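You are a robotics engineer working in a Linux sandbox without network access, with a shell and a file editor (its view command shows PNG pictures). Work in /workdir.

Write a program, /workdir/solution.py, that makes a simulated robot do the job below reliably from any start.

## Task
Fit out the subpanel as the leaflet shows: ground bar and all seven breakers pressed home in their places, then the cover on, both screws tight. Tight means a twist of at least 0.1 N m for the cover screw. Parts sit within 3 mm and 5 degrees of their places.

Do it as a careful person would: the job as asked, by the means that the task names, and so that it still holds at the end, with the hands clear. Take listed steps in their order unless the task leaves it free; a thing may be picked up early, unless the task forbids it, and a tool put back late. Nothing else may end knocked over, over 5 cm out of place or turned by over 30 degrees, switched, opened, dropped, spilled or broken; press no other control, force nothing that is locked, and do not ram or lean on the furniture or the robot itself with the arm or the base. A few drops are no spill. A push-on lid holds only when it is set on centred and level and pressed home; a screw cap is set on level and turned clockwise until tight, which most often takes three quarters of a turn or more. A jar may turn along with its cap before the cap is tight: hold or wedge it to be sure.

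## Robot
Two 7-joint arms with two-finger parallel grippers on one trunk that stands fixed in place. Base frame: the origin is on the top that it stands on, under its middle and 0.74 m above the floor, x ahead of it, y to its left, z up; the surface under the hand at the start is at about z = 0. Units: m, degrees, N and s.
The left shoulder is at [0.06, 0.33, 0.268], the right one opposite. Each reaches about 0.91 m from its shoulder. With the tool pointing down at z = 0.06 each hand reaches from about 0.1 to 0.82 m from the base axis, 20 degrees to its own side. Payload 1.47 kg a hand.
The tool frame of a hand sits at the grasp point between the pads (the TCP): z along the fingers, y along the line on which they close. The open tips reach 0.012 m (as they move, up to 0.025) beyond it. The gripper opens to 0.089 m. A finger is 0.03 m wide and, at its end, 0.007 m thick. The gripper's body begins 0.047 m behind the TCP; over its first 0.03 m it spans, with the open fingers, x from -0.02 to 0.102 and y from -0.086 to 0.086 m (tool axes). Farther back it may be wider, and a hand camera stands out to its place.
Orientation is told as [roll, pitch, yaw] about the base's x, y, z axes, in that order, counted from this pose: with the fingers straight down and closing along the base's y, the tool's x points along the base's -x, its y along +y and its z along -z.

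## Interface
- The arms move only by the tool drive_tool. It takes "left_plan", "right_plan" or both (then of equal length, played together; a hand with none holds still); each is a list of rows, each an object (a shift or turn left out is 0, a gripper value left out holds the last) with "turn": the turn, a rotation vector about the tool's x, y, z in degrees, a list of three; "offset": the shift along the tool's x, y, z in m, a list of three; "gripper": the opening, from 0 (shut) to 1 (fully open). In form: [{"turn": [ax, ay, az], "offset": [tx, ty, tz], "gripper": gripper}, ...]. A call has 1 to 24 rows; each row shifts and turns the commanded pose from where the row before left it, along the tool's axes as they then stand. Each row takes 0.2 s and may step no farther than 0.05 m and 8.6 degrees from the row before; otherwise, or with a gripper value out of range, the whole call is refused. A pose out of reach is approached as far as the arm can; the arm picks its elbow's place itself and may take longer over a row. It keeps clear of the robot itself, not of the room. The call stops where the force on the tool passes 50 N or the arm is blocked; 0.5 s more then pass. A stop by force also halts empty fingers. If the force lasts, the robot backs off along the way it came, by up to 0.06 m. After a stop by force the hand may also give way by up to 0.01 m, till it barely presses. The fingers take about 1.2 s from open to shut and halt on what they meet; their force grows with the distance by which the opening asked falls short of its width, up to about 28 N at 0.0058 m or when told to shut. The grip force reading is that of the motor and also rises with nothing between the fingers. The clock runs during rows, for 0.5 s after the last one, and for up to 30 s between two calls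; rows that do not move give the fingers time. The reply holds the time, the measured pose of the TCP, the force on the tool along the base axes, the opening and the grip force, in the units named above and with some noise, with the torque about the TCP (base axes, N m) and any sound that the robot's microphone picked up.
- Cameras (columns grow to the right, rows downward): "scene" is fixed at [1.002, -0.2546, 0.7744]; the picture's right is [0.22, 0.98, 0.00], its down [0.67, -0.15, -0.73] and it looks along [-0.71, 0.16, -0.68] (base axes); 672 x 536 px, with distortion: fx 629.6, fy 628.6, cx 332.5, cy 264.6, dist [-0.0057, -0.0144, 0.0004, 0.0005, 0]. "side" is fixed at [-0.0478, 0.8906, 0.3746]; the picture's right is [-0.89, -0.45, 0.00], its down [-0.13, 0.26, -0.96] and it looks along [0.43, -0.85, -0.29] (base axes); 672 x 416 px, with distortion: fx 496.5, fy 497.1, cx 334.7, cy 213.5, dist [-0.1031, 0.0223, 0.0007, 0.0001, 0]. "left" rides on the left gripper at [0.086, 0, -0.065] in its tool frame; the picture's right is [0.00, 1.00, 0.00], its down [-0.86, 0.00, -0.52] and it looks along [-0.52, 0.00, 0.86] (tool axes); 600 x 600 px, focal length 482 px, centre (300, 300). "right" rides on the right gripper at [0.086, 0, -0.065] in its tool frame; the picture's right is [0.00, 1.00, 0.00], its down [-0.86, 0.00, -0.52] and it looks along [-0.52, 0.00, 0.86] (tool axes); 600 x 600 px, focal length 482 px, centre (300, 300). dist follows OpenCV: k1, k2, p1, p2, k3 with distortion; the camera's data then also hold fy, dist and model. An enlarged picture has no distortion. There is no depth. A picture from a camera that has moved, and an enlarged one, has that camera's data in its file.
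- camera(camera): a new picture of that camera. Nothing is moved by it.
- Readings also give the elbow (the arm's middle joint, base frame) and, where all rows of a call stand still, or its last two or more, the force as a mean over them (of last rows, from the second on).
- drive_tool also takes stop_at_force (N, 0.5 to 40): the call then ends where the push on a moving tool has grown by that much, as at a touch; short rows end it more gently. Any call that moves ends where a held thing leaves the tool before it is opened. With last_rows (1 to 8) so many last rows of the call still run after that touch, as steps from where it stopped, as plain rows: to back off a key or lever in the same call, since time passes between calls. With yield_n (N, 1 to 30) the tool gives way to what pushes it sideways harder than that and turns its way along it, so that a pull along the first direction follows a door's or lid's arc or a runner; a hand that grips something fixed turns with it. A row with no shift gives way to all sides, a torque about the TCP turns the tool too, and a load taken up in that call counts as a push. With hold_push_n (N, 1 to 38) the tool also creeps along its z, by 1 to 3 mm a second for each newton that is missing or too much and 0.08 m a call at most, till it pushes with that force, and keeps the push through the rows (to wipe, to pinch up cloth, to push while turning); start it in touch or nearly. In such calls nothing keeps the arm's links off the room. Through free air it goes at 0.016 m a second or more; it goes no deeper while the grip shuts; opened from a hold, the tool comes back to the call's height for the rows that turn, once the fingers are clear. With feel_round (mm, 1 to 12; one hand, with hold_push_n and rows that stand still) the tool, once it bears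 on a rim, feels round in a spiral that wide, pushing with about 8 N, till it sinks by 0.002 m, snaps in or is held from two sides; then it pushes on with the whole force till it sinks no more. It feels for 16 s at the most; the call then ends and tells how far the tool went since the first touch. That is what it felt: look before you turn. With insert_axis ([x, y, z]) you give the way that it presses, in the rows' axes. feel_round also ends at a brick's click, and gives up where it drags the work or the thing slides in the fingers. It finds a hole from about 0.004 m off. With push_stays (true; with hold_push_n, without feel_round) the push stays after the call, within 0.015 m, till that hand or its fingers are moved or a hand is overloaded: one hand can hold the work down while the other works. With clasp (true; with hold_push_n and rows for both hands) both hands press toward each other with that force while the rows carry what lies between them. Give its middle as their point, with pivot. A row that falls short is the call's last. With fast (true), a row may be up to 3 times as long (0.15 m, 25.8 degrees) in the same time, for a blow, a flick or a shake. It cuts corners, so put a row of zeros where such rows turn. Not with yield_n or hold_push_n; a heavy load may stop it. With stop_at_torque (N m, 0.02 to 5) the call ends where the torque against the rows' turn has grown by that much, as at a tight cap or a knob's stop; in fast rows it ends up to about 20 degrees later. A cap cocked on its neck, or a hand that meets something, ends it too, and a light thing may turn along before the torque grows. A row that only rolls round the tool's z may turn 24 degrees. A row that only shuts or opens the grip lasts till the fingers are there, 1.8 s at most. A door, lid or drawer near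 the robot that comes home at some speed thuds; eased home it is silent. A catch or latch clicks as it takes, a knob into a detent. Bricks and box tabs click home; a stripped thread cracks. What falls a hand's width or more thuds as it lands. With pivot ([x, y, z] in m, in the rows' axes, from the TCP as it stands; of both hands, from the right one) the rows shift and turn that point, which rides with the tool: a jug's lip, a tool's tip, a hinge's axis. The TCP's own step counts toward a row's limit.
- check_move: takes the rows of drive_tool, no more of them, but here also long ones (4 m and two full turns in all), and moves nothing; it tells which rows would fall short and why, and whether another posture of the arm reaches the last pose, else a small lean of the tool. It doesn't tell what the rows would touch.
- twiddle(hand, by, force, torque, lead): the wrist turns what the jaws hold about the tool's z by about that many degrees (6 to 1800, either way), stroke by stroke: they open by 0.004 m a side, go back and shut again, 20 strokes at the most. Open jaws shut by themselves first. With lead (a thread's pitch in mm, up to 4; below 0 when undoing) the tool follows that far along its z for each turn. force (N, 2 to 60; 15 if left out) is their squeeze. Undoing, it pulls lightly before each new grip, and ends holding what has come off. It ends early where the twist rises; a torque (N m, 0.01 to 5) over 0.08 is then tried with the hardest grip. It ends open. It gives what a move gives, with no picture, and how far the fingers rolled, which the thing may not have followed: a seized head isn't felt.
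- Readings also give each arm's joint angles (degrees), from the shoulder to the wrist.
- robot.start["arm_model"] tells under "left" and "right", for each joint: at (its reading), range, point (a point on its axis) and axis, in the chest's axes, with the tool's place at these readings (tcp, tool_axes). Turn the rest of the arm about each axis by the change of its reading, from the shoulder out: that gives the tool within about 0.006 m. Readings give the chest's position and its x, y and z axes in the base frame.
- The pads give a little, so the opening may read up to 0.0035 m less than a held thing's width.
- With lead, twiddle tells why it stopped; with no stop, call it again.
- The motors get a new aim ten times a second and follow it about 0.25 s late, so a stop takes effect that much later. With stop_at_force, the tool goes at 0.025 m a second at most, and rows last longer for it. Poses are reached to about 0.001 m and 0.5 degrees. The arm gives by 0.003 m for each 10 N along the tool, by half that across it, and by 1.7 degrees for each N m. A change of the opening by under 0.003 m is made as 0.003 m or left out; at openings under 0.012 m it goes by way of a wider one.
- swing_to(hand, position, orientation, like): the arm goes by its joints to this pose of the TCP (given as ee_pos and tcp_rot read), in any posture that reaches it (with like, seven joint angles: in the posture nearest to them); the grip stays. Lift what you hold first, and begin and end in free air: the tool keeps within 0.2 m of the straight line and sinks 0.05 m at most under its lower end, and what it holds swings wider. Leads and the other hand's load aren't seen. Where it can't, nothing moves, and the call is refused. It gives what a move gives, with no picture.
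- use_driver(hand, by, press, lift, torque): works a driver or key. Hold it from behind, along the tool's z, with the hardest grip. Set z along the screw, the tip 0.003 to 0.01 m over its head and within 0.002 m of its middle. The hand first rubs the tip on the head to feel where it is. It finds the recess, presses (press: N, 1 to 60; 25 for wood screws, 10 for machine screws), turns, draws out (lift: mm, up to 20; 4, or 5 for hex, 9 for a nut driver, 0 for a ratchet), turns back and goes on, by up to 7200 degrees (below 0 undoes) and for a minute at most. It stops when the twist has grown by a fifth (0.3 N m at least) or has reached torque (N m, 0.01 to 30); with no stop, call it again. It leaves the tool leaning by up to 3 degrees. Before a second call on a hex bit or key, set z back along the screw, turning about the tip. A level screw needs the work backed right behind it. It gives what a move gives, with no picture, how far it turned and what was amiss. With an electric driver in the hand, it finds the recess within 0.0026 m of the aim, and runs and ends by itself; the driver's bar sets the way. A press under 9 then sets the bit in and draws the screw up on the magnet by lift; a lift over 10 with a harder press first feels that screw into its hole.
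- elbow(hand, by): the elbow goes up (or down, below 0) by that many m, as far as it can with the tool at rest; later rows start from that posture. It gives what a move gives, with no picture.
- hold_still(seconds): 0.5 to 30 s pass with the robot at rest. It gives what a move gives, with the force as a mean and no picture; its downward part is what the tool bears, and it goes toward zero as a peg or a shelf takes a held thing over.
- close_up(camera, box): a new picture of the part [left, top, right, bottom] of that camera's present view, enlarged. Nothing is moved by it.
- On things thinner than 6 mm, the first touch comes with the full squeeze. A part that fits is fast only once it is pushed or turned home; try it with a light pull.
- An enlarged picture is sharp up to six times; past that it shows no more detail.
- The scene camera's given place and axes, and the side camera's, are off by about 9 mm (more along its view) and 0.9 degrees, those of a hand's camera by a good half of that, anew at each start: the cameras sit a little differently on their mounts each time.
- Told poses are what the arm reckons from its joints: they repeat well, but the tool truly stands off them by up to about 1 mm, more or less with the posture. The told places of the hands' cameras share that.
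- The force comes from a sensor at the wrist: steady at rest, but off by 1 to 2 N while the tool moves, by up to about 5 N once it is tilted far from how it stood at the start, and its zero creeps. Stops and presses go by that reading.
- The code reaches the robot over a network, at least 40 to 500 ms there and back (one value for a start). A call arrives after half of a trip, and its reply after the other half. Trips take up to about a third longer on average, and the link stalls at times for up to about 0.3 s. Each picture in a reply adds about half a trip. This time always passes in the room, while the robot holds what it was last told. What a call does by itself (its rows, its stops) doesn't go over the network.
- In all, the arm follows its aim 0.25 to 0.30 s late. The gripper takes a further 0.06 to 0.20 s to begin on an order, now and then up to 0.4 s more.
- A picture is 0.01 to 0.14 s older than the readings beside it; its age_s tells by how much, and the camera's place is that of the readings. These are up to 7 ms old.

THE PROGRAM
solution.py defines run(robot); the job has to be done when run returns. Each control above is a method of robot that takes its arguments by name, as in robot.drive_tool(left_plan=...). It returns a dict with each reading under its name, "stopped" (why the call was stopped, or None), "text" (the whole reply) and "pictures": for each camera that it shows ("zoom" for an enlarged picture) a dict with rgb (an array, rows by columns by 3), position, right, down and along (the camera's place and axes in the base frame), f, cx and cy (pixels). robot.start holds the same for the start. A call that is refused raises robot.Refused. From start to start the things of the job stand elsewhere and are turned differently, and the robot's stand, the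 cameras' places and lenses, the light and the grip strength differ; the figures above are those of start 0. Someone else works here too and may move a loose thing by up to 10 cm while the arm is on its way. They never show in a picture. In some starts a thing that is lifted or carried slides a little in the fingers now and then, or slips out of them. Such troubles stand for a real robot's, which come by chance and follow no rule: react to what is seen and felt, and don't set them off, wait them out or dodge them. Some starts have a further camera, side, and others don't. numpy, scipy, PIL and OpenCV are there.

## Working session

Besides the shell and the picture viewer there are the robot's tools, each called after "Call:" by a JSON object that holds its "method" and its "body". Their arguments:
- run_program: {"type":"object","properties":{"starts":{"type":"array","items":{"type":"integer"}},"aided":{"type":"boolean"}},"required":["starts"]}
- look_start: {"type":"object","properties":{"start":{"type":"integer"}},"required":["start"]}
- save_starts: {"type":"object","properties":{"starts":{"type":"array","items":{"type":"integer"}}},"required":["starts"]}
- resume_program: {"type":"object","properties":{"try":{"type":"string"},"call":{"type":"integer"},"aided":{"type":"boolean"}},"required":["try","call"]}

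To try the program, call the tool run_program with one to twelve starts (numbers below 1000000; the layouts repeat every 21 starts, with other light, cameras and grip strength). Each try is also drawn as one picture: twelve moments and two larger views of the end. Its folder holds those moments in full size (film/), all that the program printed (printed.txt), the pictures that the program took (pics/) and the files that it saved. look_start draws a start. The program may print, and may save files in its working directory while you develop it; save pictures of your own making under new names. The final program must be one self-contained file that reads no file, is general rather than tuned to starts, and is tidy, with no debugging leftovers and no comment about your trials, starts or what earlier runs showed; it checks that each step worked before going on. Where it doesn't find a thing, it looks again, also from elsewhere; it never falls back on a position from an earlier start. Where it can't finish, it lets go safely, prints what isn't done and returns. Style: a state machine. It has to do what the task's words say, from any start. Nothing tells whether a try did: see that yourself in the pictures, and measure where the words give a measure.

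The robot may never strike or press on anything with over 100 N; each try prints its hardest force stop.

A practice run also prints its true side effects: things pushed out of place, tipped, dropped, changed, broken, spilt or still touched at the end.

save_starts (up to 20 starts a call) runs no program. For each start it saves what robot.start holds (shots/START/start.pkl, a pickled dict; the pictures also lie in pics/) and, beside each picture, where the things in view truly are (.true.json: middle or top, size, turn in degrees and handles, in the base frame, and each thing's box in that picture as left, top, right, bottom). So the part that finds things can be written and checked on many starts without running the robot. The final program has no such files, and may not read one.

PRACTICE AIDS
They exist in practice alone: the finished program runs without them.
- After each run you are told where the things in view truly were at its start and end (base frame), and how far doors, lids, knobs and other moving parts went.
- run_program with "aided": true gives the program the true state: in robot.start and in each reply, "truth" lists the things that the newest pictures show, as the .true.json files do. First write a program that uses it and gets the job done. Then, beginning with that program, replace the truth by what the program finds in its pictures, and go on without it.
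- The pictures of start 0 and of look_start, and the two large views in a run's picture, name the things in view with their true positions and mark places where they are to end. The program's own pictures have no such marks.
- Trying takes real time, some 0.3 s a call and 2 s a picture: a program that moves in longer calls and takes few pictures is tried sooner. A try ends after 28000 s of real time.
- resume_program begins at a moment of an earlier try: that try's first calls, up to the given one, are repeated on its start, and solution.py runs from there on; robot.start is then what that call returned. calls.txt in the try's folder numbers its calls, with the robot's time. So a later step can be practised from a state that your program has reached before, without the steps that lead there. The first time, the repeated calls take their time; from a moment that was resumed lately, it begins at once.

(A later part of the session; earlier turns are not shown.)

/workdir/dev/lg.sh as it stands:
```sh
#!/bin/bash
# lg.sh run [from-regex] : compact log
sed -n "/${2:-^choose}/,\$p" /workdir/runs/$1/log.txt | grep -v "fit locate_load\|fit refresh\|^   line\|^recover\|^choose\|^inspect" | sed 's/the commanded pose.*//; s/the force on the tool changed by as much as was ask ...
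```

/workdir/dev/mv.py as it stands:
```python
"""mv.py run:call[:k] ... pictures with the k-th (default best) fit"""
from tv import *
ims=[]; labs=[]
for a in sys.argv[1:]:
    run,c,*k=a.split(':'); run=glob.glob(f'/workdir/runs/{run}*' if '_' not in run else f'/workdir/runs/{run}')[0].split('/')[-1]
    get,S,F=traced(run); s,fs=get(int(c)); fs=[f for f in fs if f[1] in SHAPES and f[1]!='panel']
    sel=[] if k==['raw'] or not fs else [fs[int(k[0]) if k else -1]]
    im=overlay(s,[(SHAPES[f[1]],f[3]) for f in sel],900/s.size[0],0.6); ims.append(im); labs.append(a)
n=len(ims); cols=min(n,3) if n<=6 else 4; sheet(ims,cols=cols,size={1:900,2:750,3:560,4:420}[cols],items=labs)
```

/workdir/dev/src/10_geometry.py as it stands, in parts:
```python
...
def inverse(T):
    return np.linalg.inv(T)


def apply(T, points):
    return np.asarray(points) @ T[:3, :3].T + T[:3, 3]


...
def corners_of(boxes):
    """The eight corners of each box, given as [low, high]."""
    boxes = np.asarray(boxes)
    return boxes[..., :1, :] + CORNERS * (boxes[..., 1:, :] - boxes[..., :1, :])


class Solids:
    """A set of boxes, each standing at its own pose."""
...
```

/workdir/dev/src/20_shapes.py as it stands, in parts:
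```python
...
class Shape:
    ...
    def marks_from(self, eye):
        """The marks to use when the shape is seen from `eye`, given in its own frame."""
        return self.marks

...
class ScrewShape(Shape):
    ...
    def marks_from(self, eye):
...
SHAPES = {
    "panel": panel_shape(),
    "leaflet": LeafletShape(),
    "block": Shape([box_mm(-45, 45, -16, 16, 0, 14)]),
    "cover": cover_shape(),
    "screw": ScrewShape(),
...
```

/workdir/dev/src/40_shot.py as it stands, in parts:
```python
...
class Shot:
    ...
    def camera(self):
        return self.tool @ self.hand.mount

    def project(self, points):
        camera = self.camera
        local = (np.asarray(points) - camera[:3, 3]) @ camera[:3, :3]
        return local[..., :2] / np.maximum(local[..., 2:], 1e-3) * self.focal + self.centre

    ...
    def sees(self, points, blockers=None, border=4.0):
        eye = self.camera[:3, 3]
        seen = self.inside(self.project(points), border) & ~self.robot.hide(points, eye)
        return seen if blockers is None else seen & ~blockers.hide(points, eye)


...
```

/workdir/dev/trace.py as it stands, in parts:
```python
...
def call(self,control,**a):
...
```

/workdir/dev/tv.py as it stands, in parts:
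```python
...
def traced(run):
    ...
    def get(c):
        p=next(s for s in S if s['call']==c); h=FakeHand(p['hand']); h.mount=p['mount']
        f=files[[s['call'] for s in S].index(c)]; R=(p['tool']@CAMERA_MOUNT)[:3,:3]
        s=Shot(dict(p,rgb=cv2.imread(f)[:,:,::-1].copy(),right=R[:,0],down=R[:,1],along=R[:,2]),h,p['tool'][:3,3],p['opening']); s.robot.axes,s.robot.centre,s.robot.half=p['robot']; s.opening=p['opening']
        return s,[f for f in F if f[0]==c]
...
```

View /workdir/v/a.png

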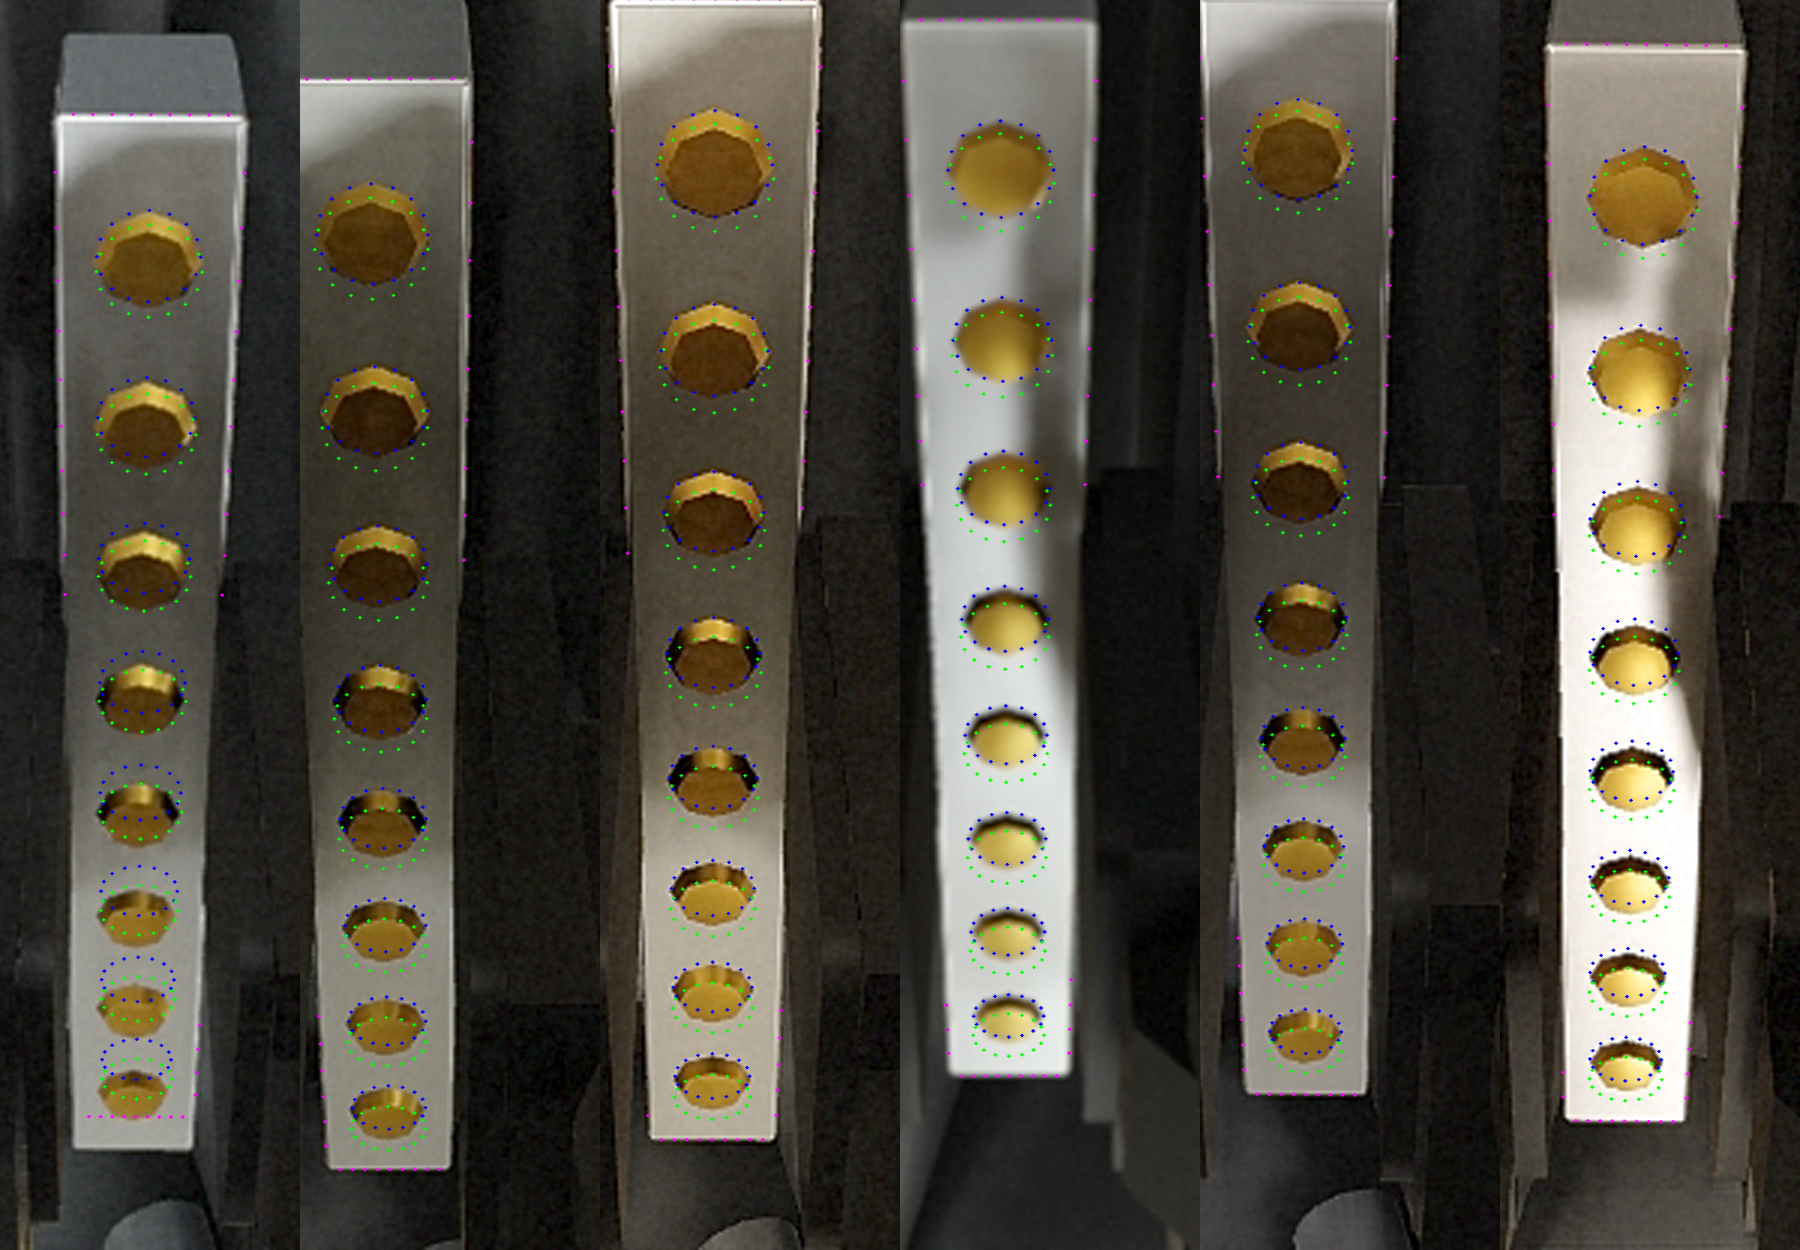

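```bash
cd /workdir/dev; ./lg.sh 024_start14 | tail -32; echo; ./lg.sh 024_start4 "cover is on"
```

```text
>> Setback: the red breaker has left the right hand.
search call 134 t 238
   take_stock red []
   take_stock red [[242.0, -509.0, 26.0, 0.0]]
   take_stock red []
>> Setback: the red breaker is not where it was seen.
search call 140 t 246
   take_stock red []
   take_stock red []
   take_stock red []
   take_stock red []
   take_stock red []
   take_stock red []
   take_stock red []
   take_stock red []
>> Setback: no red breaker is in sight.
search call 159 t 280
   take_stock red []
   take_stock red []
   take_stock red []
   take_stock red []
   take_stock red []
   take_stock red []
   take_stock red []
   take_stock red []
>> Setback: no red breaker is in sight.
search call 179 t 316
   take_stock red []
   take_stock red []
   take_stock red [[516.0, -372.0, 26.0, 0.3]]
   take_stock red [[515.0, -393.0, 35.0, 1.0]]
>> Setback: the red breaker is not where it was seen.

>> The cover is on the box.
   take_stock screw [[476.0, 602.0, 4.0, 0.0], [417.0, 722.0, 4.0, 0.0]]
>> Setback: the screw is not where it was seen.
   take_stock screw [[476.0, 602.0, 4.0, 0.0]]
>> Setback: the screw is not where it was seen.
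   take_stock screw [[474.0, 603.0, 4.0, 0.0]]
>> Setback: the screw is not where it was seen.
   take_stock screw []
>> Setback: the screw is not where it was seen.
search call 576 t 1015
   take_stock screw []
   take_stock screw [[157.0, 274.0, 4.0, 0.0]]
   take_stock screw [[181.0, 375.0, 4.0, 0.0], [172.0, 349.0, 4.0, 0.0]]
>> Setback: the screw is not where it was seen.
```

View /workdir/runs/024_start14/film.png

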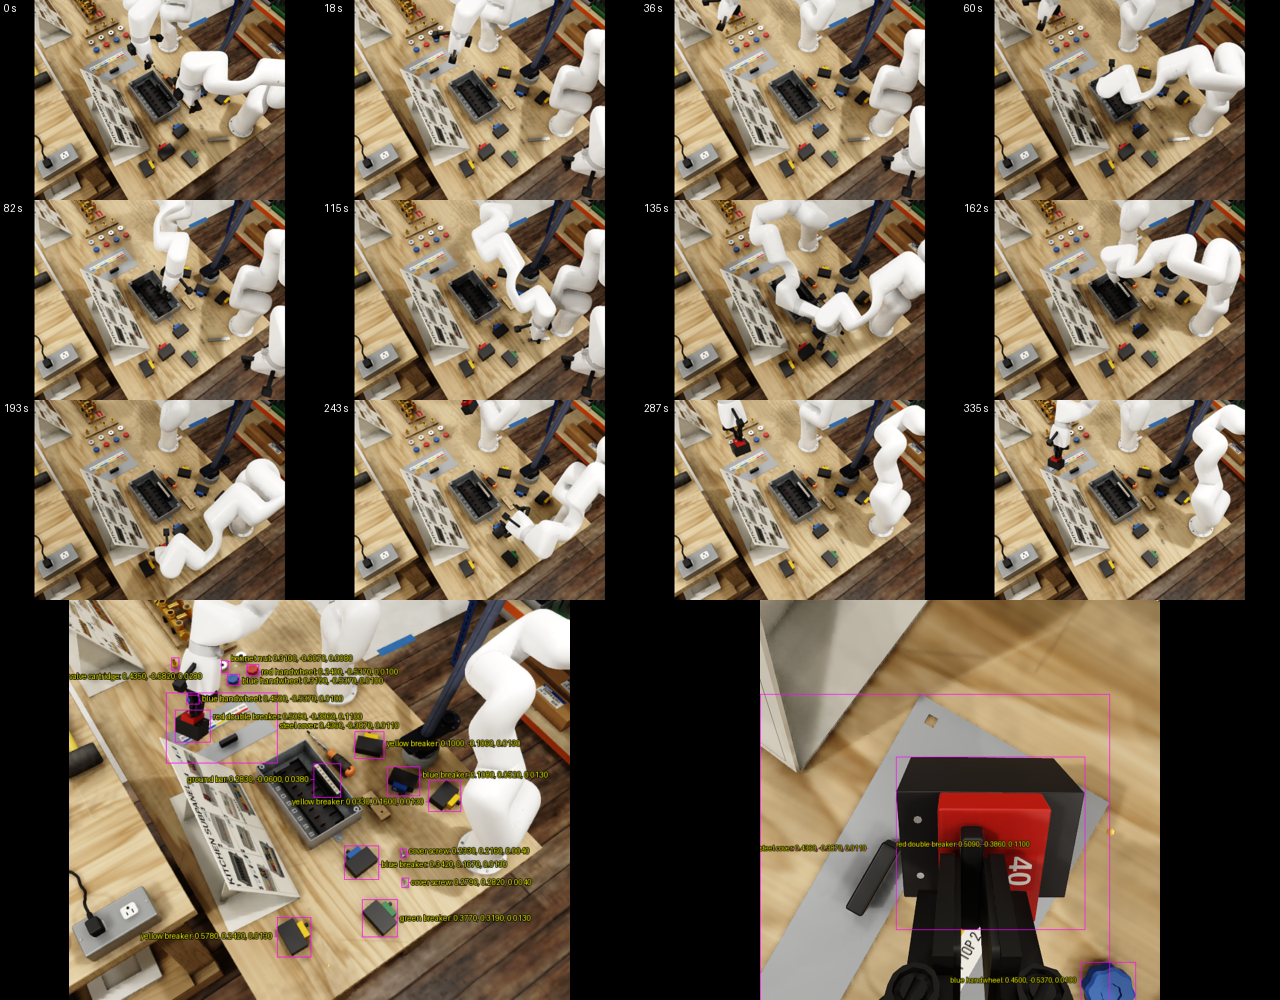

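```bash
cd /workdir/dev; ./lg.sh 024_start14 "ground bar is on" | head -22; sed -n '/cover is on/,$p' ../runs/024_start4/log.txt | grep "fit\|^insp" | head -20; grep -n "row 3\|left the tool" -B3 ../runs/024_start4/log.txt | grep "close_on\|left the tool" | cut -c1-220
```

```text
>> The ground bar is on its holder.
pick call 106 t 193
   fit pick red pic109 share 0.92 d[-0.3  0.2 -0. ] a0.1
   feel left left [-0.1  0.4  0.1] a0.2 F[-0.2  0.1  0.2]
   close_on left red 74.1/74.0 at [467.8 232.9  41.5] lean 0 G [  0.  -15.4  23. ] r[-90. -90.   0.] F[ 0.1 -0.2  0. ]
regrip call 114 t 208
   locate_load left by left d[-1.1  0.1 -0.4] a0.7 trust 1.0
   locate_load left by left d[0. 0. 0.] a0.1 trust 1.0
   locate_load left by right d[ 1.1 -0.4 -0.1] a0.2 trust 1.0
   feel right left [-1.1  0.6 -0.5] a0.2 F[-1.3 -1.   1.4]
   close_on right red 40.2/40.0 at [332.1 102.6 192.7] lean 44 G [ 0.  -3.5 69.2] r[180.   0.  90.] F[-1.8 -1.3  3.8]
regrip call 127 t 226
   locate_load right by right d[0.  0.  1.4] a0.3 trust 1.0
carry call 128 t 226
   locate_load right by right d[ 0.2  0.  -0.2] a0.1 trust 1.0
   fit panel_in panel+ pic130 share 0.89 d[ 0.5 -0.1  0.1] a0.0
   [132]  right {'stop_at_force': 4.0} ['stopped in row 18 (right hand): the held thing left the tool; 
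   feel right left [ 0.  -0.1 -0.3] a0.4 F[-2.3 -1.   2.8]
seat_breaker call 132 t 236
>> Setback: the red breaker has left the right hand.
search call 134 t 238
   take_stock red []
inspect call 568 t 1002 cpu 79
   fit refresh screw pic570 share 0.68 d[ 0.  -1.7  0. ] a0.1
   fit refresh screw pic570 share 0.65 d[ 0.2 -0.1 -0. ] a3.9
inspect call 570 t 1007 cpu 81
   fit refresh screw pic572 share 0.66 d[-0.1 -1.4  0. ] a0.2
   fit refresh screw pic572 share 0.50 d[ 0.1 -0.1 -0. ] a5.4
inspect call 572 t 1010 cpu 82
   fit refresh screw pic574 share 0.59 d[-2.1  1.  -0. ] a1.3
inspect call 574 t 1012 cpu 83
   fit refresh screw pic576 share 0.64 d[-0.  -0.1 -0. ] a1.5
inspect call 580 t 1026 cpu 87
   fit refresh screw pic582 share 0.45 d[-0.7  0.9 -0. ] a0.1
164-   close_on left yellow 74.0/74.0 at [224.2 709.7  27.2] lean 0 G [  0.  -15.4  23. ] r[-90.  90.   0.] F[-0.6  0.   0.3]
165:   [162] drive_tool left {} ['stopped in row 3 (left hand): the held thing left the tool; the commanded pose is now the measured one'] F [-0.5, 0.3, -0.4] z 0.1075 o 0.0479
167:>> Setback: the left hand was stopped: stopped in row 3 (left hand): the held thing left the tool; the commanded pose is now the measured one.
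261:   [249] swing_to left {} ['heard: thud', 'stopped (left hand): the held thing left the tool; the commanded pose is now the measured one'] F [-0.6, 0.6, 0.0] z 0.1889 o 0.0024
262:>> Setback: the left arm was stopped on its way: stopped (left hand): the held thing left the tool; the commanded pose is now the measured one.
334-   close_on left blue 39.9/40.0 at [342.  660.6  69.5] lean 0 G [ 0.  -3.5 69.2] r[180.   0. -90.] F[ 0.2  0.3 -0.7]
335:   [311] drive_tool left {} ['stopped in row 3 (left hand): the held thing left the tool; the commanded pose is now the measured one'] F [0.0, 0.1, -0.8] z 0.1491 o 0.0145
337:>> Setback: the left hand was stopped: stopped in row 3 (left hand): the held thing left the tool; the commanded pose is now the measured one.
417-   close_on right green 25.2/24.6 at [368.  182.4 196.1] lean 47 G [12.5  0.   1.3] r[  0. -30.   0.] F[0.4 0.1 0.5]
420:   [387] swing_to right {} ['heard: thud', 'stopped (right hand): the held thing left the tool; the commanded pose is now the measured one'] F [0.6, 0.2, 0.3] z 0.1996 o 0.0
421:>> Setback: the right arm was stopped on its way: stopped (right hand): the held thing left the tool; the commanded pose is now the measured one.
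```

```bash
cd /workdir/dev; python tv.py 024_start4 570 574 576 582; cp ../v/a.png ../v/b.png; ./lg.sh 024_start1 "cover is on"; python mv.py 024_start4:570:raw 024_start4:576:raw
```

```text
>> The cover is on the box.
   take_stock screw [[306.0, 57.0, 4.0, 0.0], [289.0, 420.0, 4.0, 0.0]]
>> Setback: the screw is not where it was seen.
pick call 473 t 904
   fit pick screw pic478 share 0.85 d[-0.5 -0.6  0. ] a0.8
   feel left left [0.1 0.3 0.6] a0.3 F[-0.2 -0.7 -0.1]
   close_on left screw 10.8/10.5 at [272.3 432.7  25.6] lean 0 G [-18.6   0.   35.5] r[180.   81.3 180. ] F[-0.3 -0.7 -0.2]
regrip call 483 t 925
   locate_load left by left d[ 0.7 -0.  -0.7] a1.1 trust 0.0
   locate_load left by left d[ 0.7 -0.1 -1.2] a1.3 trust 0.0
   locate_load left by right d[2.9 0.7 5.9] a6.1 trust 0.0
   feel right left [-1.   0.6 -1. ] a0.4 F[0.1 0.1 0.4]
   close_on right screw 4.8/5.2 at [226.7 -79.2 164.3] lean 77 G [  0.    0.  -14.7] r[0. 0. 0.] F[-0.1  0.1  0.2]
regrip call 497 t 948
   locate_load right by right d[-0.8  0.1  1.5] a12.6 trust 0.0
   locate_load right by right d[1.  0.1 4.2] a2.9 trust 0.0
   locate_load right by left d[-0.3 -0.8  0.3] a2.1 trust 0.0
   feel left left [-0.1 -0.2 -0.6] a0.5 F[ 1.  -0.5 -0.7]
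   close_on left screw 11.3/10.5 at [391.5  86.1 212.4] lean 93 G [ 0.  0. 40.] r[180.   0. -90.] F[ 0.3 -0.9 -0.5]
regrip call 510 t 970
   locate_load left by left d[-0.1 -0.4 -0. ] a1.7 trust 0.0
carry call 511 t 970
   locate_load left by left d[-5.   0.5 -2. ] a4.1 trust 0.0
   fit panel_in panel+ pic513 share 0.71 d[ 0.1 -1.1  1.1] a0.1
   feel left left [0.5 0.3 0.2] a0.4 F[ 0.2 -0.6 -0.4]
seat_screw call 515 t 980
   locate_load left by left d[2.7 2.5 5. ] a6.1 trust 0.0
   fit panel_in panel+ pic516 share 0.81 d[ 0.  -0.2  0.7] a0.0
   [519]  left {'stop_at_force': 3.0} ["stopped in row 8 (left hand): force; 
   feel left left [-0.5  0.7 -7.6] a0.3 F[ 0.2 -0.6 -0.1]
   [522]  left {'stop_at_force': 3.0} ["stopped in row 7 (left hand): force; 
   feel left left [-1.2  0.  -7.9] a0.3 F[-0.2 -0.8 -0.1]
   [525]  left {'stop_at_force': 3.0} ["stopped in row 8 (left hand): force; 
   feel left left [-0.4 -0.2 -7.9] a0.3 F[-0.2 -1.1  0.1]
   [527]  left {'stop_at_force': 3.0} ["stopped in row 8 (left hand): force; 
   feel left left [-0.5 -0.1 -7.8] a0.2 F[ 0.1 -0.5 -0.3]
   [530]  left {'stop_at_force': 3.0} ["stopped in row 7 (left hand): force; 
   feel left left [-0.7 -0.1 -7.5] a0.2 F[ 0.4 -0.5  0.1]
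>> Setback: the screw does not go in.
regrip call 531 t 1004
   locate_load left by left d[ 0.3 -0.2 -0.1] a1.8 trust 0.0
   locate_load left by left d[-0.5 -0.4 -1.1] a1.3 trust 0.0
   locate_load left by right d[ 1.7 -2.1  2.7] a4.1 trust 0.0
   feel right left [-0.9  0.9 -0.2] a0.2 F[ 0.4 -0.1  0.2]
   close_on right screw 4.8/5.2 at [361.5 -67.4 242.3] lean 82 G [  0.    0.  -14.7] r[0. 0. 0.] F[ 0.  -0.3  0.4]
regrip call 545 t 1030
   locate_load right by right d[-0.2  0.  -0.4] a0.3 trust 0.0
   locate_load right by right d[-1.   0.1  4.3] a1.1 trust 0.0
   locate_load right by left d[ 0.  -0.4  4.2] a5.1 trust 0.0
   feel left left [-0.3 -0.3 -0.3] a0.5 F[ 0.6 -0.3 -0.6]
   close_on left screw 10.8/10.5 at [340.4  70.3 248.2] lean 97 G [ 0.  0. 40.] r[180.   0.   0.] F[ 0.4 -0.3 -0.8]
regrip call 558 t 1054
   locate_load left by left d[-0.  -0.4  1.2] a2.5 trust 0.0
carry call 559 t 1054
   REFUSED 560 swing_to {'hand': 'left', 'position': [0.278, 0.365, 0.166], 'orientation': [0.564, 2.409, -0.009], 'like': [-43.953, -57.297, 33.57, 164.123, 27.59, 72.528, 145.83]} swing_to
   REFUSED 564 swing_to {'hand': 'left', 'position': [0.278, 0.365, 0.166], 'orientation': [0.564, 2.409, -0.009], 'like': [-43.953, -57.297, 33.57, 164.123, 27.59, 72.528, 145.83]} swing_to
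   locate_load left by left d[ 0.2  0.1 -0.1] a0.6 trust 0.0
   fit panel_in panel+ pic567 share 0.80 d[-0.5  0.   0.7] a0.1
   feel left left [-0.5 -0.2 -0.3] a0.2 F[-0.2 -1.  -0.2]
seat_screw call 570 t 1072
   locate_load left by left d[-0.  -0.  -0.1] a0.4 trust 0.0
   fit panel_in panel+ pic571 share 0.61 d[ 0.2 -0.3  0.3] a0.0
   [574]  left {'stop_at_force': 3.0} ["stopped in row 4 (left hand): force; 
   feel left left [ -0.2  -0.8 -12.4] a0.2 F[-0.2 -0.7  0.3]
   [577]  left {'stop_at_force': 3.0} ["stopped in row 6 (left hand): force; 
   feel left left [  0.1   0.  -11.5] a0.5 F[-0.4 -0.6 -0.2]
   [579]  left {'stop_at_force': 3.0} ["stopped in row 3 (left hand): force; 
   feel left left [ -0.9   0.  -14.2] a0.2 F[-0.2 -0.6 -0.2]
   [582]  left {'stop_at_force': 3.0} ["stopped in row 5 (left hand): force; 
   feel left left [ -0.2   0.  -10.7] a0.3 F[-0.1 -1.  -0.4]
   [585]  left {'stop_at_force': 3.0} ["stopped in row 5 (left hand): force; 
   feel left left [  0.2  -0.6 -12.1] a0.3 F[-0.3 -0.9  0.3]
>> Setback: the screw does not go in.
regrip call 586 t 1093
   locate_load left by left d[ 0.6  0.  -0.5] a0.1 trust 0.0
carry call 587 t 1093
   locate_load left by left d[ 0.2 -0.  -0.3] a0.2 trust 0.0
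   fit panel_in panel+ pic589 share 0.73 d[ 0.1 -0.2  0.7] a0.2
   feel left left [-0.  -0.1  0.7] a0.4 F[ 0.  -0.6 -0.1]
seat_screw call 592 t 1101
   locate_load left by left d[-0.2  0.   0. ] a0.6 trust 0.0
   fit panel_in panel+ pic593 share 0.58 d[-0.3  0.1  0.1] a0.1
   [596]  left {'stop_at_force': 3.0} ["stopped in row 4 (left hand): force; 
   feel left left [ -0.5  -0.1 -13. ] a0.1 F[-0.2 -0.4  0. ]
   [599]  left {'stop_at_force': 3.0} ["stopped in row 4 (left hand): force; 
   feel left left [ -0.   -0.5 -12.6] a0.2 F[-0.4 -1.   0.2]
   [602]  left {'stop_at_force': 3.0} ["stopped in row 4 (left hand): force; 
   feel left left [  0.3  -0.2 -13.1] a0.2 F[-0.2 -0.3  0.3]
   [605]  left {'stop_at_force': 3.0} ["stopped in row 9 (left hand): force; 
   feel left left [ 0.1  0.5 -4.8] a0.4 F[-0.1 -0.7 -0.2]
check call 607 t 1121
   fit panel_in panel+ pic609 share 0.89 d[ 0.1 -0.2  1.2] a0.2
   fit check screw pic609 share 0.86 d[-1.3 -0.1 -2.3] a0.2
>> The screw is in the near corner.
Traceback (most recent call last):
  File "solution.py", line 2316, in run
    try: job.run()
         ~~~~~~~^^
  File "solution.py", line 1802, in run
    state = state()
  File "solution.py", line 2300, in g
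    _SNAP[_N[0]]=(name,_snapshot(self)); pickle.dump(_SNAP,open('snap.pkl','wb')); pickle.dump((_SHOTS,_FITS,_J.get('truth')),open('trace.pkl','wb'))
                                         ~~~~~~~~~~~^^^^^^^^^^^^^^^^^^^^^^^^^^^^^
_pickle.PicklingError: Can't pickle <class '<run_path>.Step'>: import of module '<run_path>' failed
```

View /workdir/v/a.png

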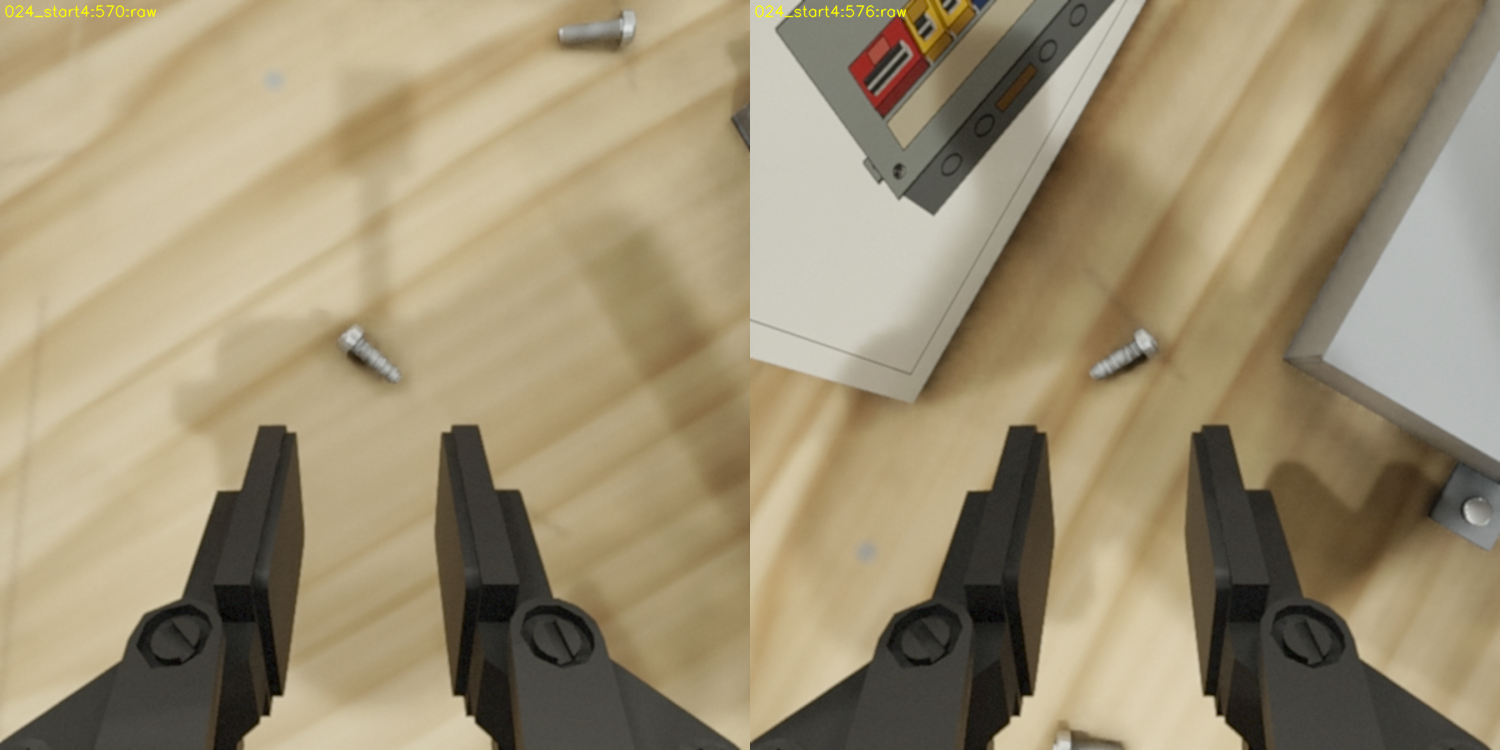

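```bash
cd /workdir/dev; cat > cr.py <<'EOF'
"""cr.py run:call[:k] ... crops round each fitted (non-panel) thing, raw above, overlay below"""
from tv import *
top=[];bot=[]
for a in sys.argv[1:]:
    run,c,*k=a.split(':'); get,S,F=traced(run); s,fs=get(int(c)); fs=[f for f in fs if not f[1].startswith('panel')]
    f=fs[int(k[0]) if k else -1]; sh=SHAPES[f[1]]
    u=s.project(apply(f[3],corners_of(sh.bounds))); m=(u.min(0)+u.max(0))/2; r=max(np.ptp(u,axis=0).max()*.8,20); N=300; sc=N/2/r
    M=np.array([[sc,0,N/2-sc*(m[0]-.5)-.5],[0,sc,N/2-sc*(m[1]-.5)-.5]])
    im=cv2.warpAffine((255*(s.rgb[:,:,::-1]/255.)**.7).astype(np.uint8),M,(N,N),flags=cv2.INTER_CUBIC); o=im.copy()
    for T,col in ((f[2],(255,255,0)),(f[3],(255,0,255))):
        X=apply(T,sh.marks_from(apply(inverse(T),s.camera[:3,3]))[:,:3]); ok=s.sees(X,Solids([(T,sh.boxes)]),0)
        for p in s.project(X[ok]): cv2.circle(o,tuple((((p-m)*sc+N/2-.5)*16).astype(int).tolist()),16,col,-1,cv2.LINE_AA,4)
    cv2.putText(im,a.split('start')[-1],(3,14),0,.45,(0,255,255),1,cv2.LINE_AA); top.append(im); bot.append(o)
rows=[]
for i in range(0,len(top),6):
    for L in (top,bot):
        r=L[i:i+6]; rows.append(np.hstack(r+[np.zeros_like(r[0])]*(min(6,len(top))-len(r))))
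cv2.imwrite('../v/a.png',np.vstack(rows))
EOF
sed -n '/cover is on/,$p' ../runs/024_start1/log.txt | grep "fit locate_load" | awk '{print $4,$6}' | sort | uniq | awk '{a[$1]=a[$1]" "$2} END{for(k in a)print k,a[k]}' | sort | cut -c1-60
python cr.py 024_start4:570:0 024_start4:570:1 024_start4:572:0 024_start4:572:1 024_start4:574 024_start4:576 024_start1:484:0 024_start1:498:0 024_start1:511:0 024_start1:513:0 024_start1:516:0 024_start1:571:0
```

```text
pic484  0.93
pic490  0.84
pic491  0.42 0.50 0.51 0.52 0.57 0.83 0.84 0.86
pic498  0.52 0.67 0.69 0.78 0.83 0.89 0.92 1.00
pic503  0.69 0.77 0.79 0.86 0.94 1.00
pic504  0.41 0.48 0.49 0.53 0.54 0.59 0.67 0.70
pic511  0.49 0.55 0.56 0.62 0.63 0.65 0.70
pic513  0.49 0.54 0.55 0.56 0.60 0.61 0.62 0.63 0.72
pic516  0.52 0.62 0.67 0.68 0.70 0.75 0.77 0.80 0.86
pic532  0.83
pic538  0.87
pic539  0.44 0.46 0.48 0.55 0.67 0.73 0.79 0.90
pic546  0.92
pic551  0.00 0.43 0.52 0.71 0.85 0.94 1.00
pic552  0.48 0.52 0.58 0.66 0.80 0.82 0.89 0.93
pic559  0.88
pic567  0.96
pic571  0.88
pic587  0.97
pic589  0.97
pic593  0.94
```

View /workdir/v/a.png

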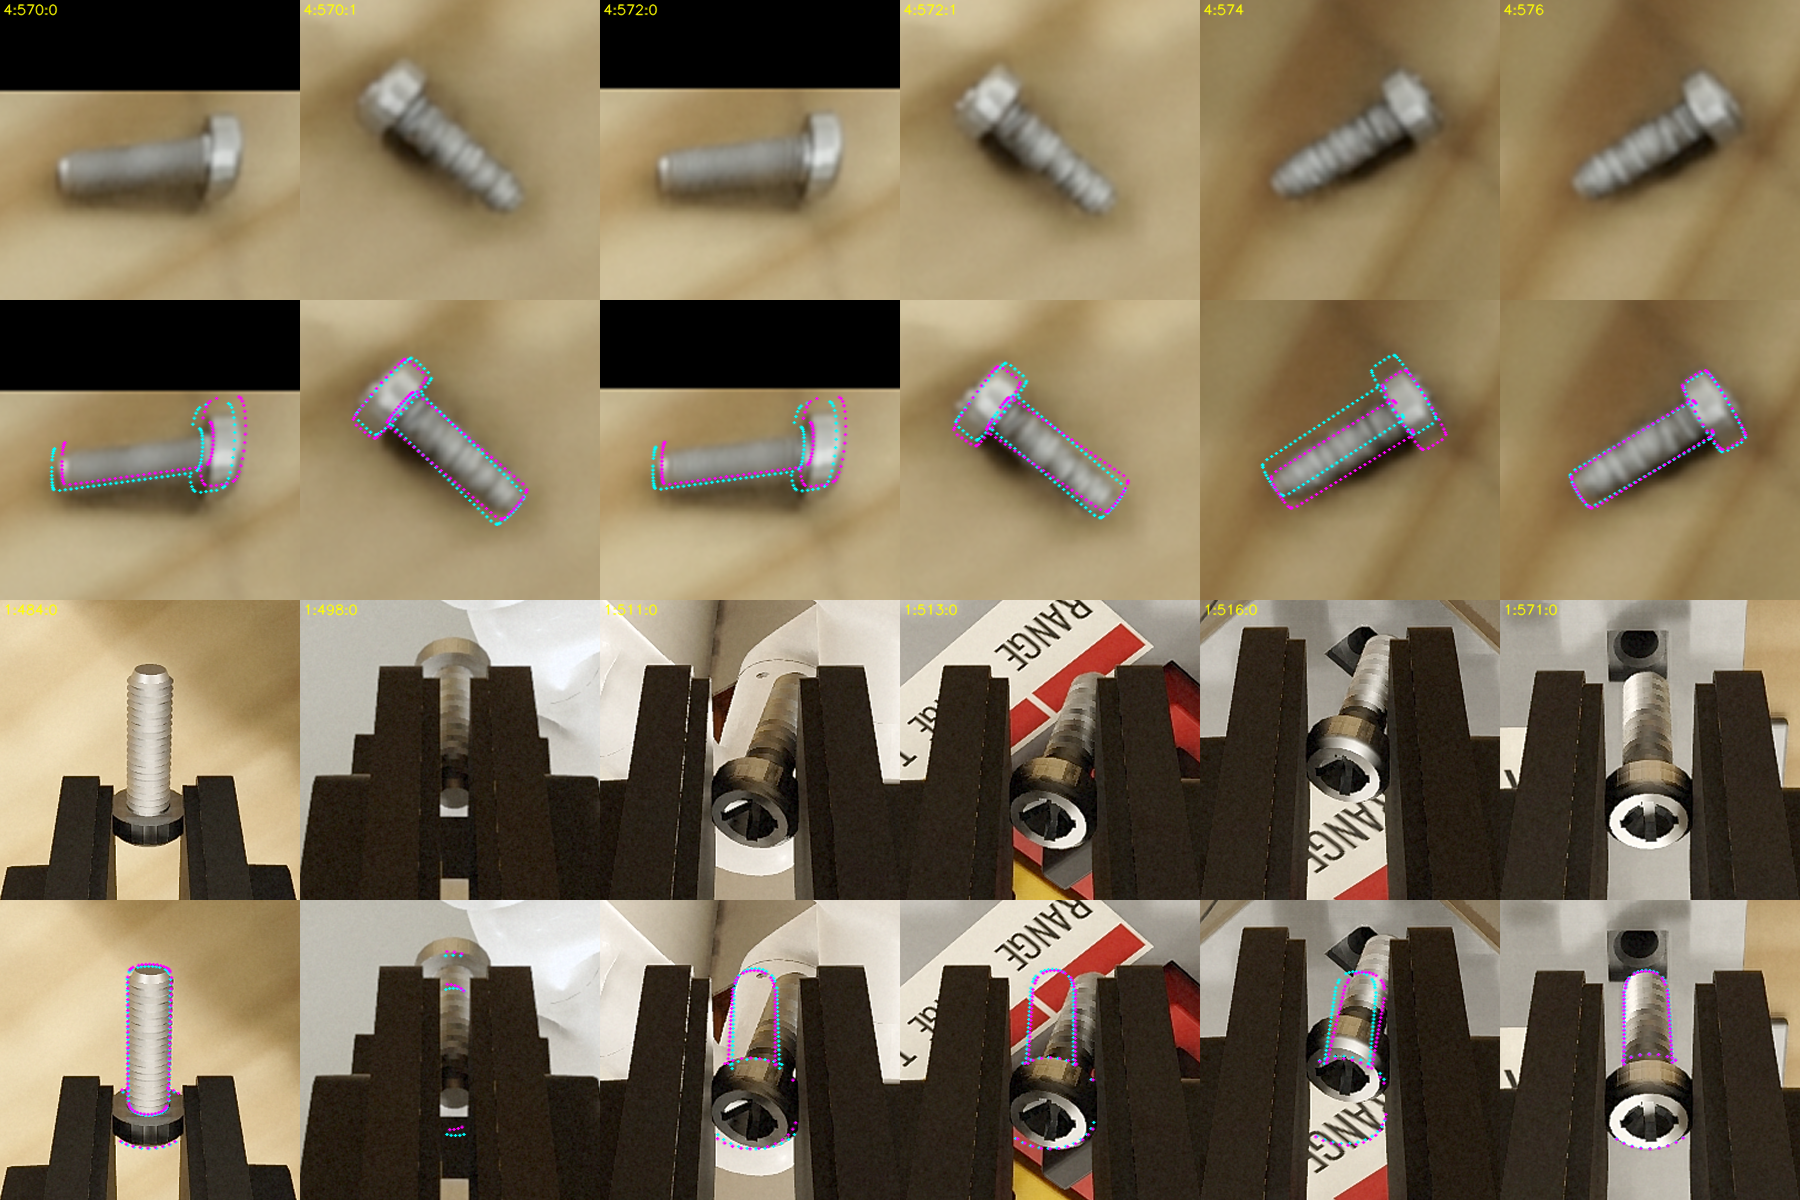

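```bash
cd /workdir/dev; ./lg.sh 024_start0 "cover is on" | grep -v "^Traceback\|File\|~~\|state\|_SNAP\|try:" | cut -c1-140; ./lg.sh 024_start20 "cover is on" | grep -v "^Traceback\|File\|~~\|state\|_SNAP\|try:"| cut -c1-140;  grep -h "hole_error\|shift_cover" ../runs/024_start*/log.txt
```

```text
>> The cover is on the box.
pick call 540 t 872
   fit pick screw pic545 share 0.86 d[ 1.   0.3 -0. ] a1.3
   feel left left [ 0.2 -0.4  0.3] a0.2 F[-0.4  0.  -0.2]
>> Setback: the left hand has missed the screw and closed to 5 mm.
   take_stock screw [[261.0, 106.0, 4.0, 0.0], [480.0, 29.0, 4.0, 0.0]]
>> Setback: the screw is not where it was seen.
pick call 556 t 899
   fit pick screw pic560 share 0.83 d[0.2 0.5 0. ] a0.6
   feel left left [0.  0.3 0.3] a0.2 F[-0.8  0.3  0.1]
   close_on left screw 24.3/24.0 at [470.5  25.7  26. ] lean 0 G [-21.7  10.   15. ] r[98.7 -0.  90. ] F[-0.8  0.3  0.2]
regrip call 564 t 911
   locate_load left by left d[-0.2 -0.8 -0. ] a2.7 trust 0.0
set_down call 565 t 911
   feel left left [-0.4  0.3  0.4] a0.2 F[-0.6  0.3 -0.2]
   [571]  left {'stop_at_force': 2.0} ["stopped in row 5 (left hand): force; 
   feel left left [-0.1 -0.5 -1. ] a0.6 F[-0.5  0.5  0.5]
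pick call 575 t 929
   fit pick screw pic580 share 0.81 d[-0.2 -0.1  0. ] a1.1
   feel right left [0.3 0.1 0.2] a0.3 F[0.4 0.3 1. ]
   close_on right screw 10.6/10.5 at [388.7 200.6  26.1] lean 0 G [-18.6   0.   35.5] r[180.   81.3 180. ] F[0.4 0.1 1.1]
regrip call 584 t 949
   locate_load right by right d[ 0.8 -0.1 -0.4] a1.6 trust 0.0
   locate_load right by right d[ 0.3 -0.  -0.4] a1.1 trust 0.0
   locate_load right by left d[0.8 1.  2.8] a3.3 trust 0.0
   feel left left [ 0.3  0.2 -0.5] a0.1 F[-0.6 -0.5 -0.7]
   close_on left screw 4.9/5.2 at [375.8 197.1 180.4] lean 48 G [  0.    0.  -14.7] r[0. 0. 0.] F[-0.1 -0.2 -0.6]
regrip call 597 t 970
   locate_load left by left d[ 0.4 -0.1  0.7] a0.7 trust 0.0
   locate_load left by left d[-0.4  0.   0.2] a1.1 trust 0.0
   locate_load left by right d[-2.2 -0.3  3.3] a9.5 trust 0.0
   feel right left [-0.5 -0.2 -0.9] a0.5 F[0.3 0.2 0.4]
   close_on right screw 10.3/10.5 at [352.2 107.5 182.6] lean 94 G [ 0.  0. 40.] r[180.   0.   0.] F[-1.   0.4  0.5]
regrip call 610 t 993
   locate_load right by right d[ 1.7 -0.4  0. ] a4.4 trust 0.0
carry call 611 t 993
   locate_load right by right d[-0.1  0.   0.2] a0.1 trust 0.0
   fit panel_in panel+ pic614 share 0.79 d[ 0.   0.1 -0.1] a0.1
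   feel right left [-0.2  0.1 -0.3] a0.5 F[0.1 0.6 0.5]
seat_screw call 616 t 1004
   locate_load right by right d[-0.4 -0.   0.3] a0.4 trust 0.0
   fit panel_in panel+ pic617 share 0.68 d[-0.4 -0.3  0. ] a0.2
   feel right left [ 0.1 -0.2  0.3] a0.4 F[0.6 1.6 0.7]
check call 622 t 1011
   fit panel_in panel+ pic624 share 0.81 d[ 0.1  0.  -0.3] a0.0
   fit check screw pic624 share 0.77 d[0.7 0.9 0.8] a0.1
>> The screw is in the near corner.
_pickle.PicklingError: Can't pickle <class '<run_path>.Step'>: import of module '<run_path>' failed

>> The cover is on the box.
   take_stock screw [[159.0, 120.0, 4.0, 0.0], [212.0, 538.0, 4.0, 0.0]]
>> Setback: the screw is not where it was seen.
pick call 592 t 1037
   fit pick screw pic597 share 0.83 d[ 0.4 -0.9  0. ] a1.4
   feel left left [-0.5  0.7 -0.2] a0.4 F[ 1.9  0.2 -0.3]
   close_on left screw 10.7/10.5 at [193.7 529.6  26.4] lean 0 G [-18.6   0.   35.5] r[180.   81.3 180. ] F[ 1.9  0.3 -0.2]
regrip call 602 t 1058
   locate_load left by left d[ 0.9 -0.2 -1.2] a1.8 trust 0.0
   locate_load left by left d[0.4 0.4 0.2] a1.2 trust 0.0
   locate_load left by right d[ 5.2 -1.1  6.9] a7.1 trust 0.0
   feel right left [-0.1  0.1 -0.4] a0.4 F[-0.6 -0.4 -0.1]
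   close_on right screw 4.9/5.2 at [ 317.  -103.1  156.1] lean 68 G [  0.    0.  -14.7] r[0. 0. 0.] F[-0.6 -0.4 -0.1]
regrip call 615 t 1078
   locate_load right by right d[ 0.   0.1 -1. ] a1.6 trust 0.0
   locate_load right by right d[-0.6 -0.1  5.5] a2.1 trust 0.0
   locate_load right by left d[-2.4  0.2  5.4] a2.5 trust 0.0
   feel left left [ 0.  -0.2  0.3] a0.3 F[ 1.7 -0.1  0. ]
   close_on left screw 10.4/10.5 at [412.3  49.4 234.5] lean 97 G [ 0.  0. 40.] r[180.   0. -90.] F[1.8 0.  0.2]
regrip call 628 t 1099
   locate_load left by left d[0.8 0.3 0.5] a2.0 trust 0.0
carry call 629 t 1099
   locate_load left by left d[-2.6  0.4  3. ] a1.3 trust 0.0
   fit panel_in panel+ pic631 share 0.76 d[-0.3  1.3  0.9] a0.3
   feel left left [-0.1  0.2 -0.5] a0.4 F[ 2.   0.  -0.1]
seat_screw call 633 t 1109
   locate_load left by left d[-0.   0.1  0.1] a0.7 trust 0.0
   fit panel_in panel+ pic634 share 0.67 d[-0.   1.   1.7] a0.2
   [637]  left {'stop_at_force': 3.0} ["stopped in row 6 (left hand): force; 
   feel left left [ 0.1 -0.8 -9.5] a0.5 F[1.5 0.  0.2]
   [639]  left {'stop_at_force': 3.0} ["stopped in row 6 (left hand): force; 
   feel left left [ 0.1 -0.4 -9.4] a0.1 F[1.6 0.2 0.6]
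   feel left left [-0.   0.4 -0.3] a0.3 F[ 2.6 -2.5 -0.2]
check call 645 t 1125
   fit panel_in panel+ pic647 share 0.67 d[-0.4  0.6  0.7] a0.2
   fit check screw pic647 share 0.78 d[-0.   0.9 -0.8] a0.4
>> The screw is in the near corner.
_pickle.PicklingError: Can't pickle <class '<run_path>.Step'>: import of module '<run_path>' failed

   hole_error [-0.   1.8 -1.7  0.8]
   hole_error [ 0.2  1.  -1.3  0.1]
shift_cover call 459 t 767 cpu 73
   hole_error [ 0.8  0.2  0.1 -0.2]
   hole_error [ 1.  -0.1  0.5 -0.3]
shift_cover call 475 t 786 cpu 74
   hole_error [-0.9 -0.4 -0.8 -0.4]
   hole_error [-0.7 -0.8 -0.7 -0.8]
shift_cover call 491 t 806 cpu 74
   hole_error [-0.1 -0.4 -0.7 -0.7]
   hole_error [ 0.5 -0.6 -0.5 -1.2]
shift_cover call 507 t 828 cpu 75
   hole_error [-1.4 -1.   0.1 -0.2]
   hole_error [-1.3 -1.2  0.3 -0.4]
shift_cover call 523 t 847 cpu 75
   hole_error [0.  0.5 0.4 0.7]
   hole_error [0.2 0.3 0.7 0.6]
   hole_error [1.2 1.1 0.4 0.7]
   hole_error [0.9 0.9 0.5 0.7]
shift_cover call 437 t 847 cpu 67
   hole_error [0.4 0.8 0.4 0.8]
   hole_error [0.1 1.  0.1 1. ]
shift_cover call 453 t 870 cpu 67
   hole_error [ 0.3 -0.1  0.1 -0.2]
   hole_error [ 0.2 -0.4 -0.  -0.5]
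   hole_error [-1.   0.8 -0.9  0.8]
   hole_error [-1.1  1.  -1.4  0.8]
shift_cover call 495 t 894 cpu 71
   hole_error [ 0.5 -0.6  1.7  0.1]
   hole_error [ 0.3 -0.3  1.5  0.4]
shift_cover call 510 t 917 cpu 71
   hole_error [-0.5 -0.2 -1.3 -0.6]
   hole_error [-1.1 -0.3 -1.1 -0.2]
shift_cover call 526 t 939 cpu 71
   hole_error [ 0.7 -1.5  1.6 -1. ]
   hole_error [ 0.2 -1.2  1.3 -0.6]
shift_cover call 541 t 960 cpu 72
   hole_error [ 1.   0.6 -0.5 -0.3]
   hole_error [ 0.7  1.  -1.3 -0.1]
shift_cover call 557 t 982 cpu 72
   hole_error [ 0.5 -1.   0.3 -1.1]
   hole_error [-0.  -1.2  0.3 -1. ]
shift_cover call 573 t 1004 cpu 73
   hole_error [-0.1 -0.  -0.8 -0.4]
   hole_error [-0.7 -0.1 -1.1 -0.3]
   hole_error [-0.3 -0.3 -0.5 -0.4]
   hole_error [-0.7 -0.1 -0.6 -0.1]
```

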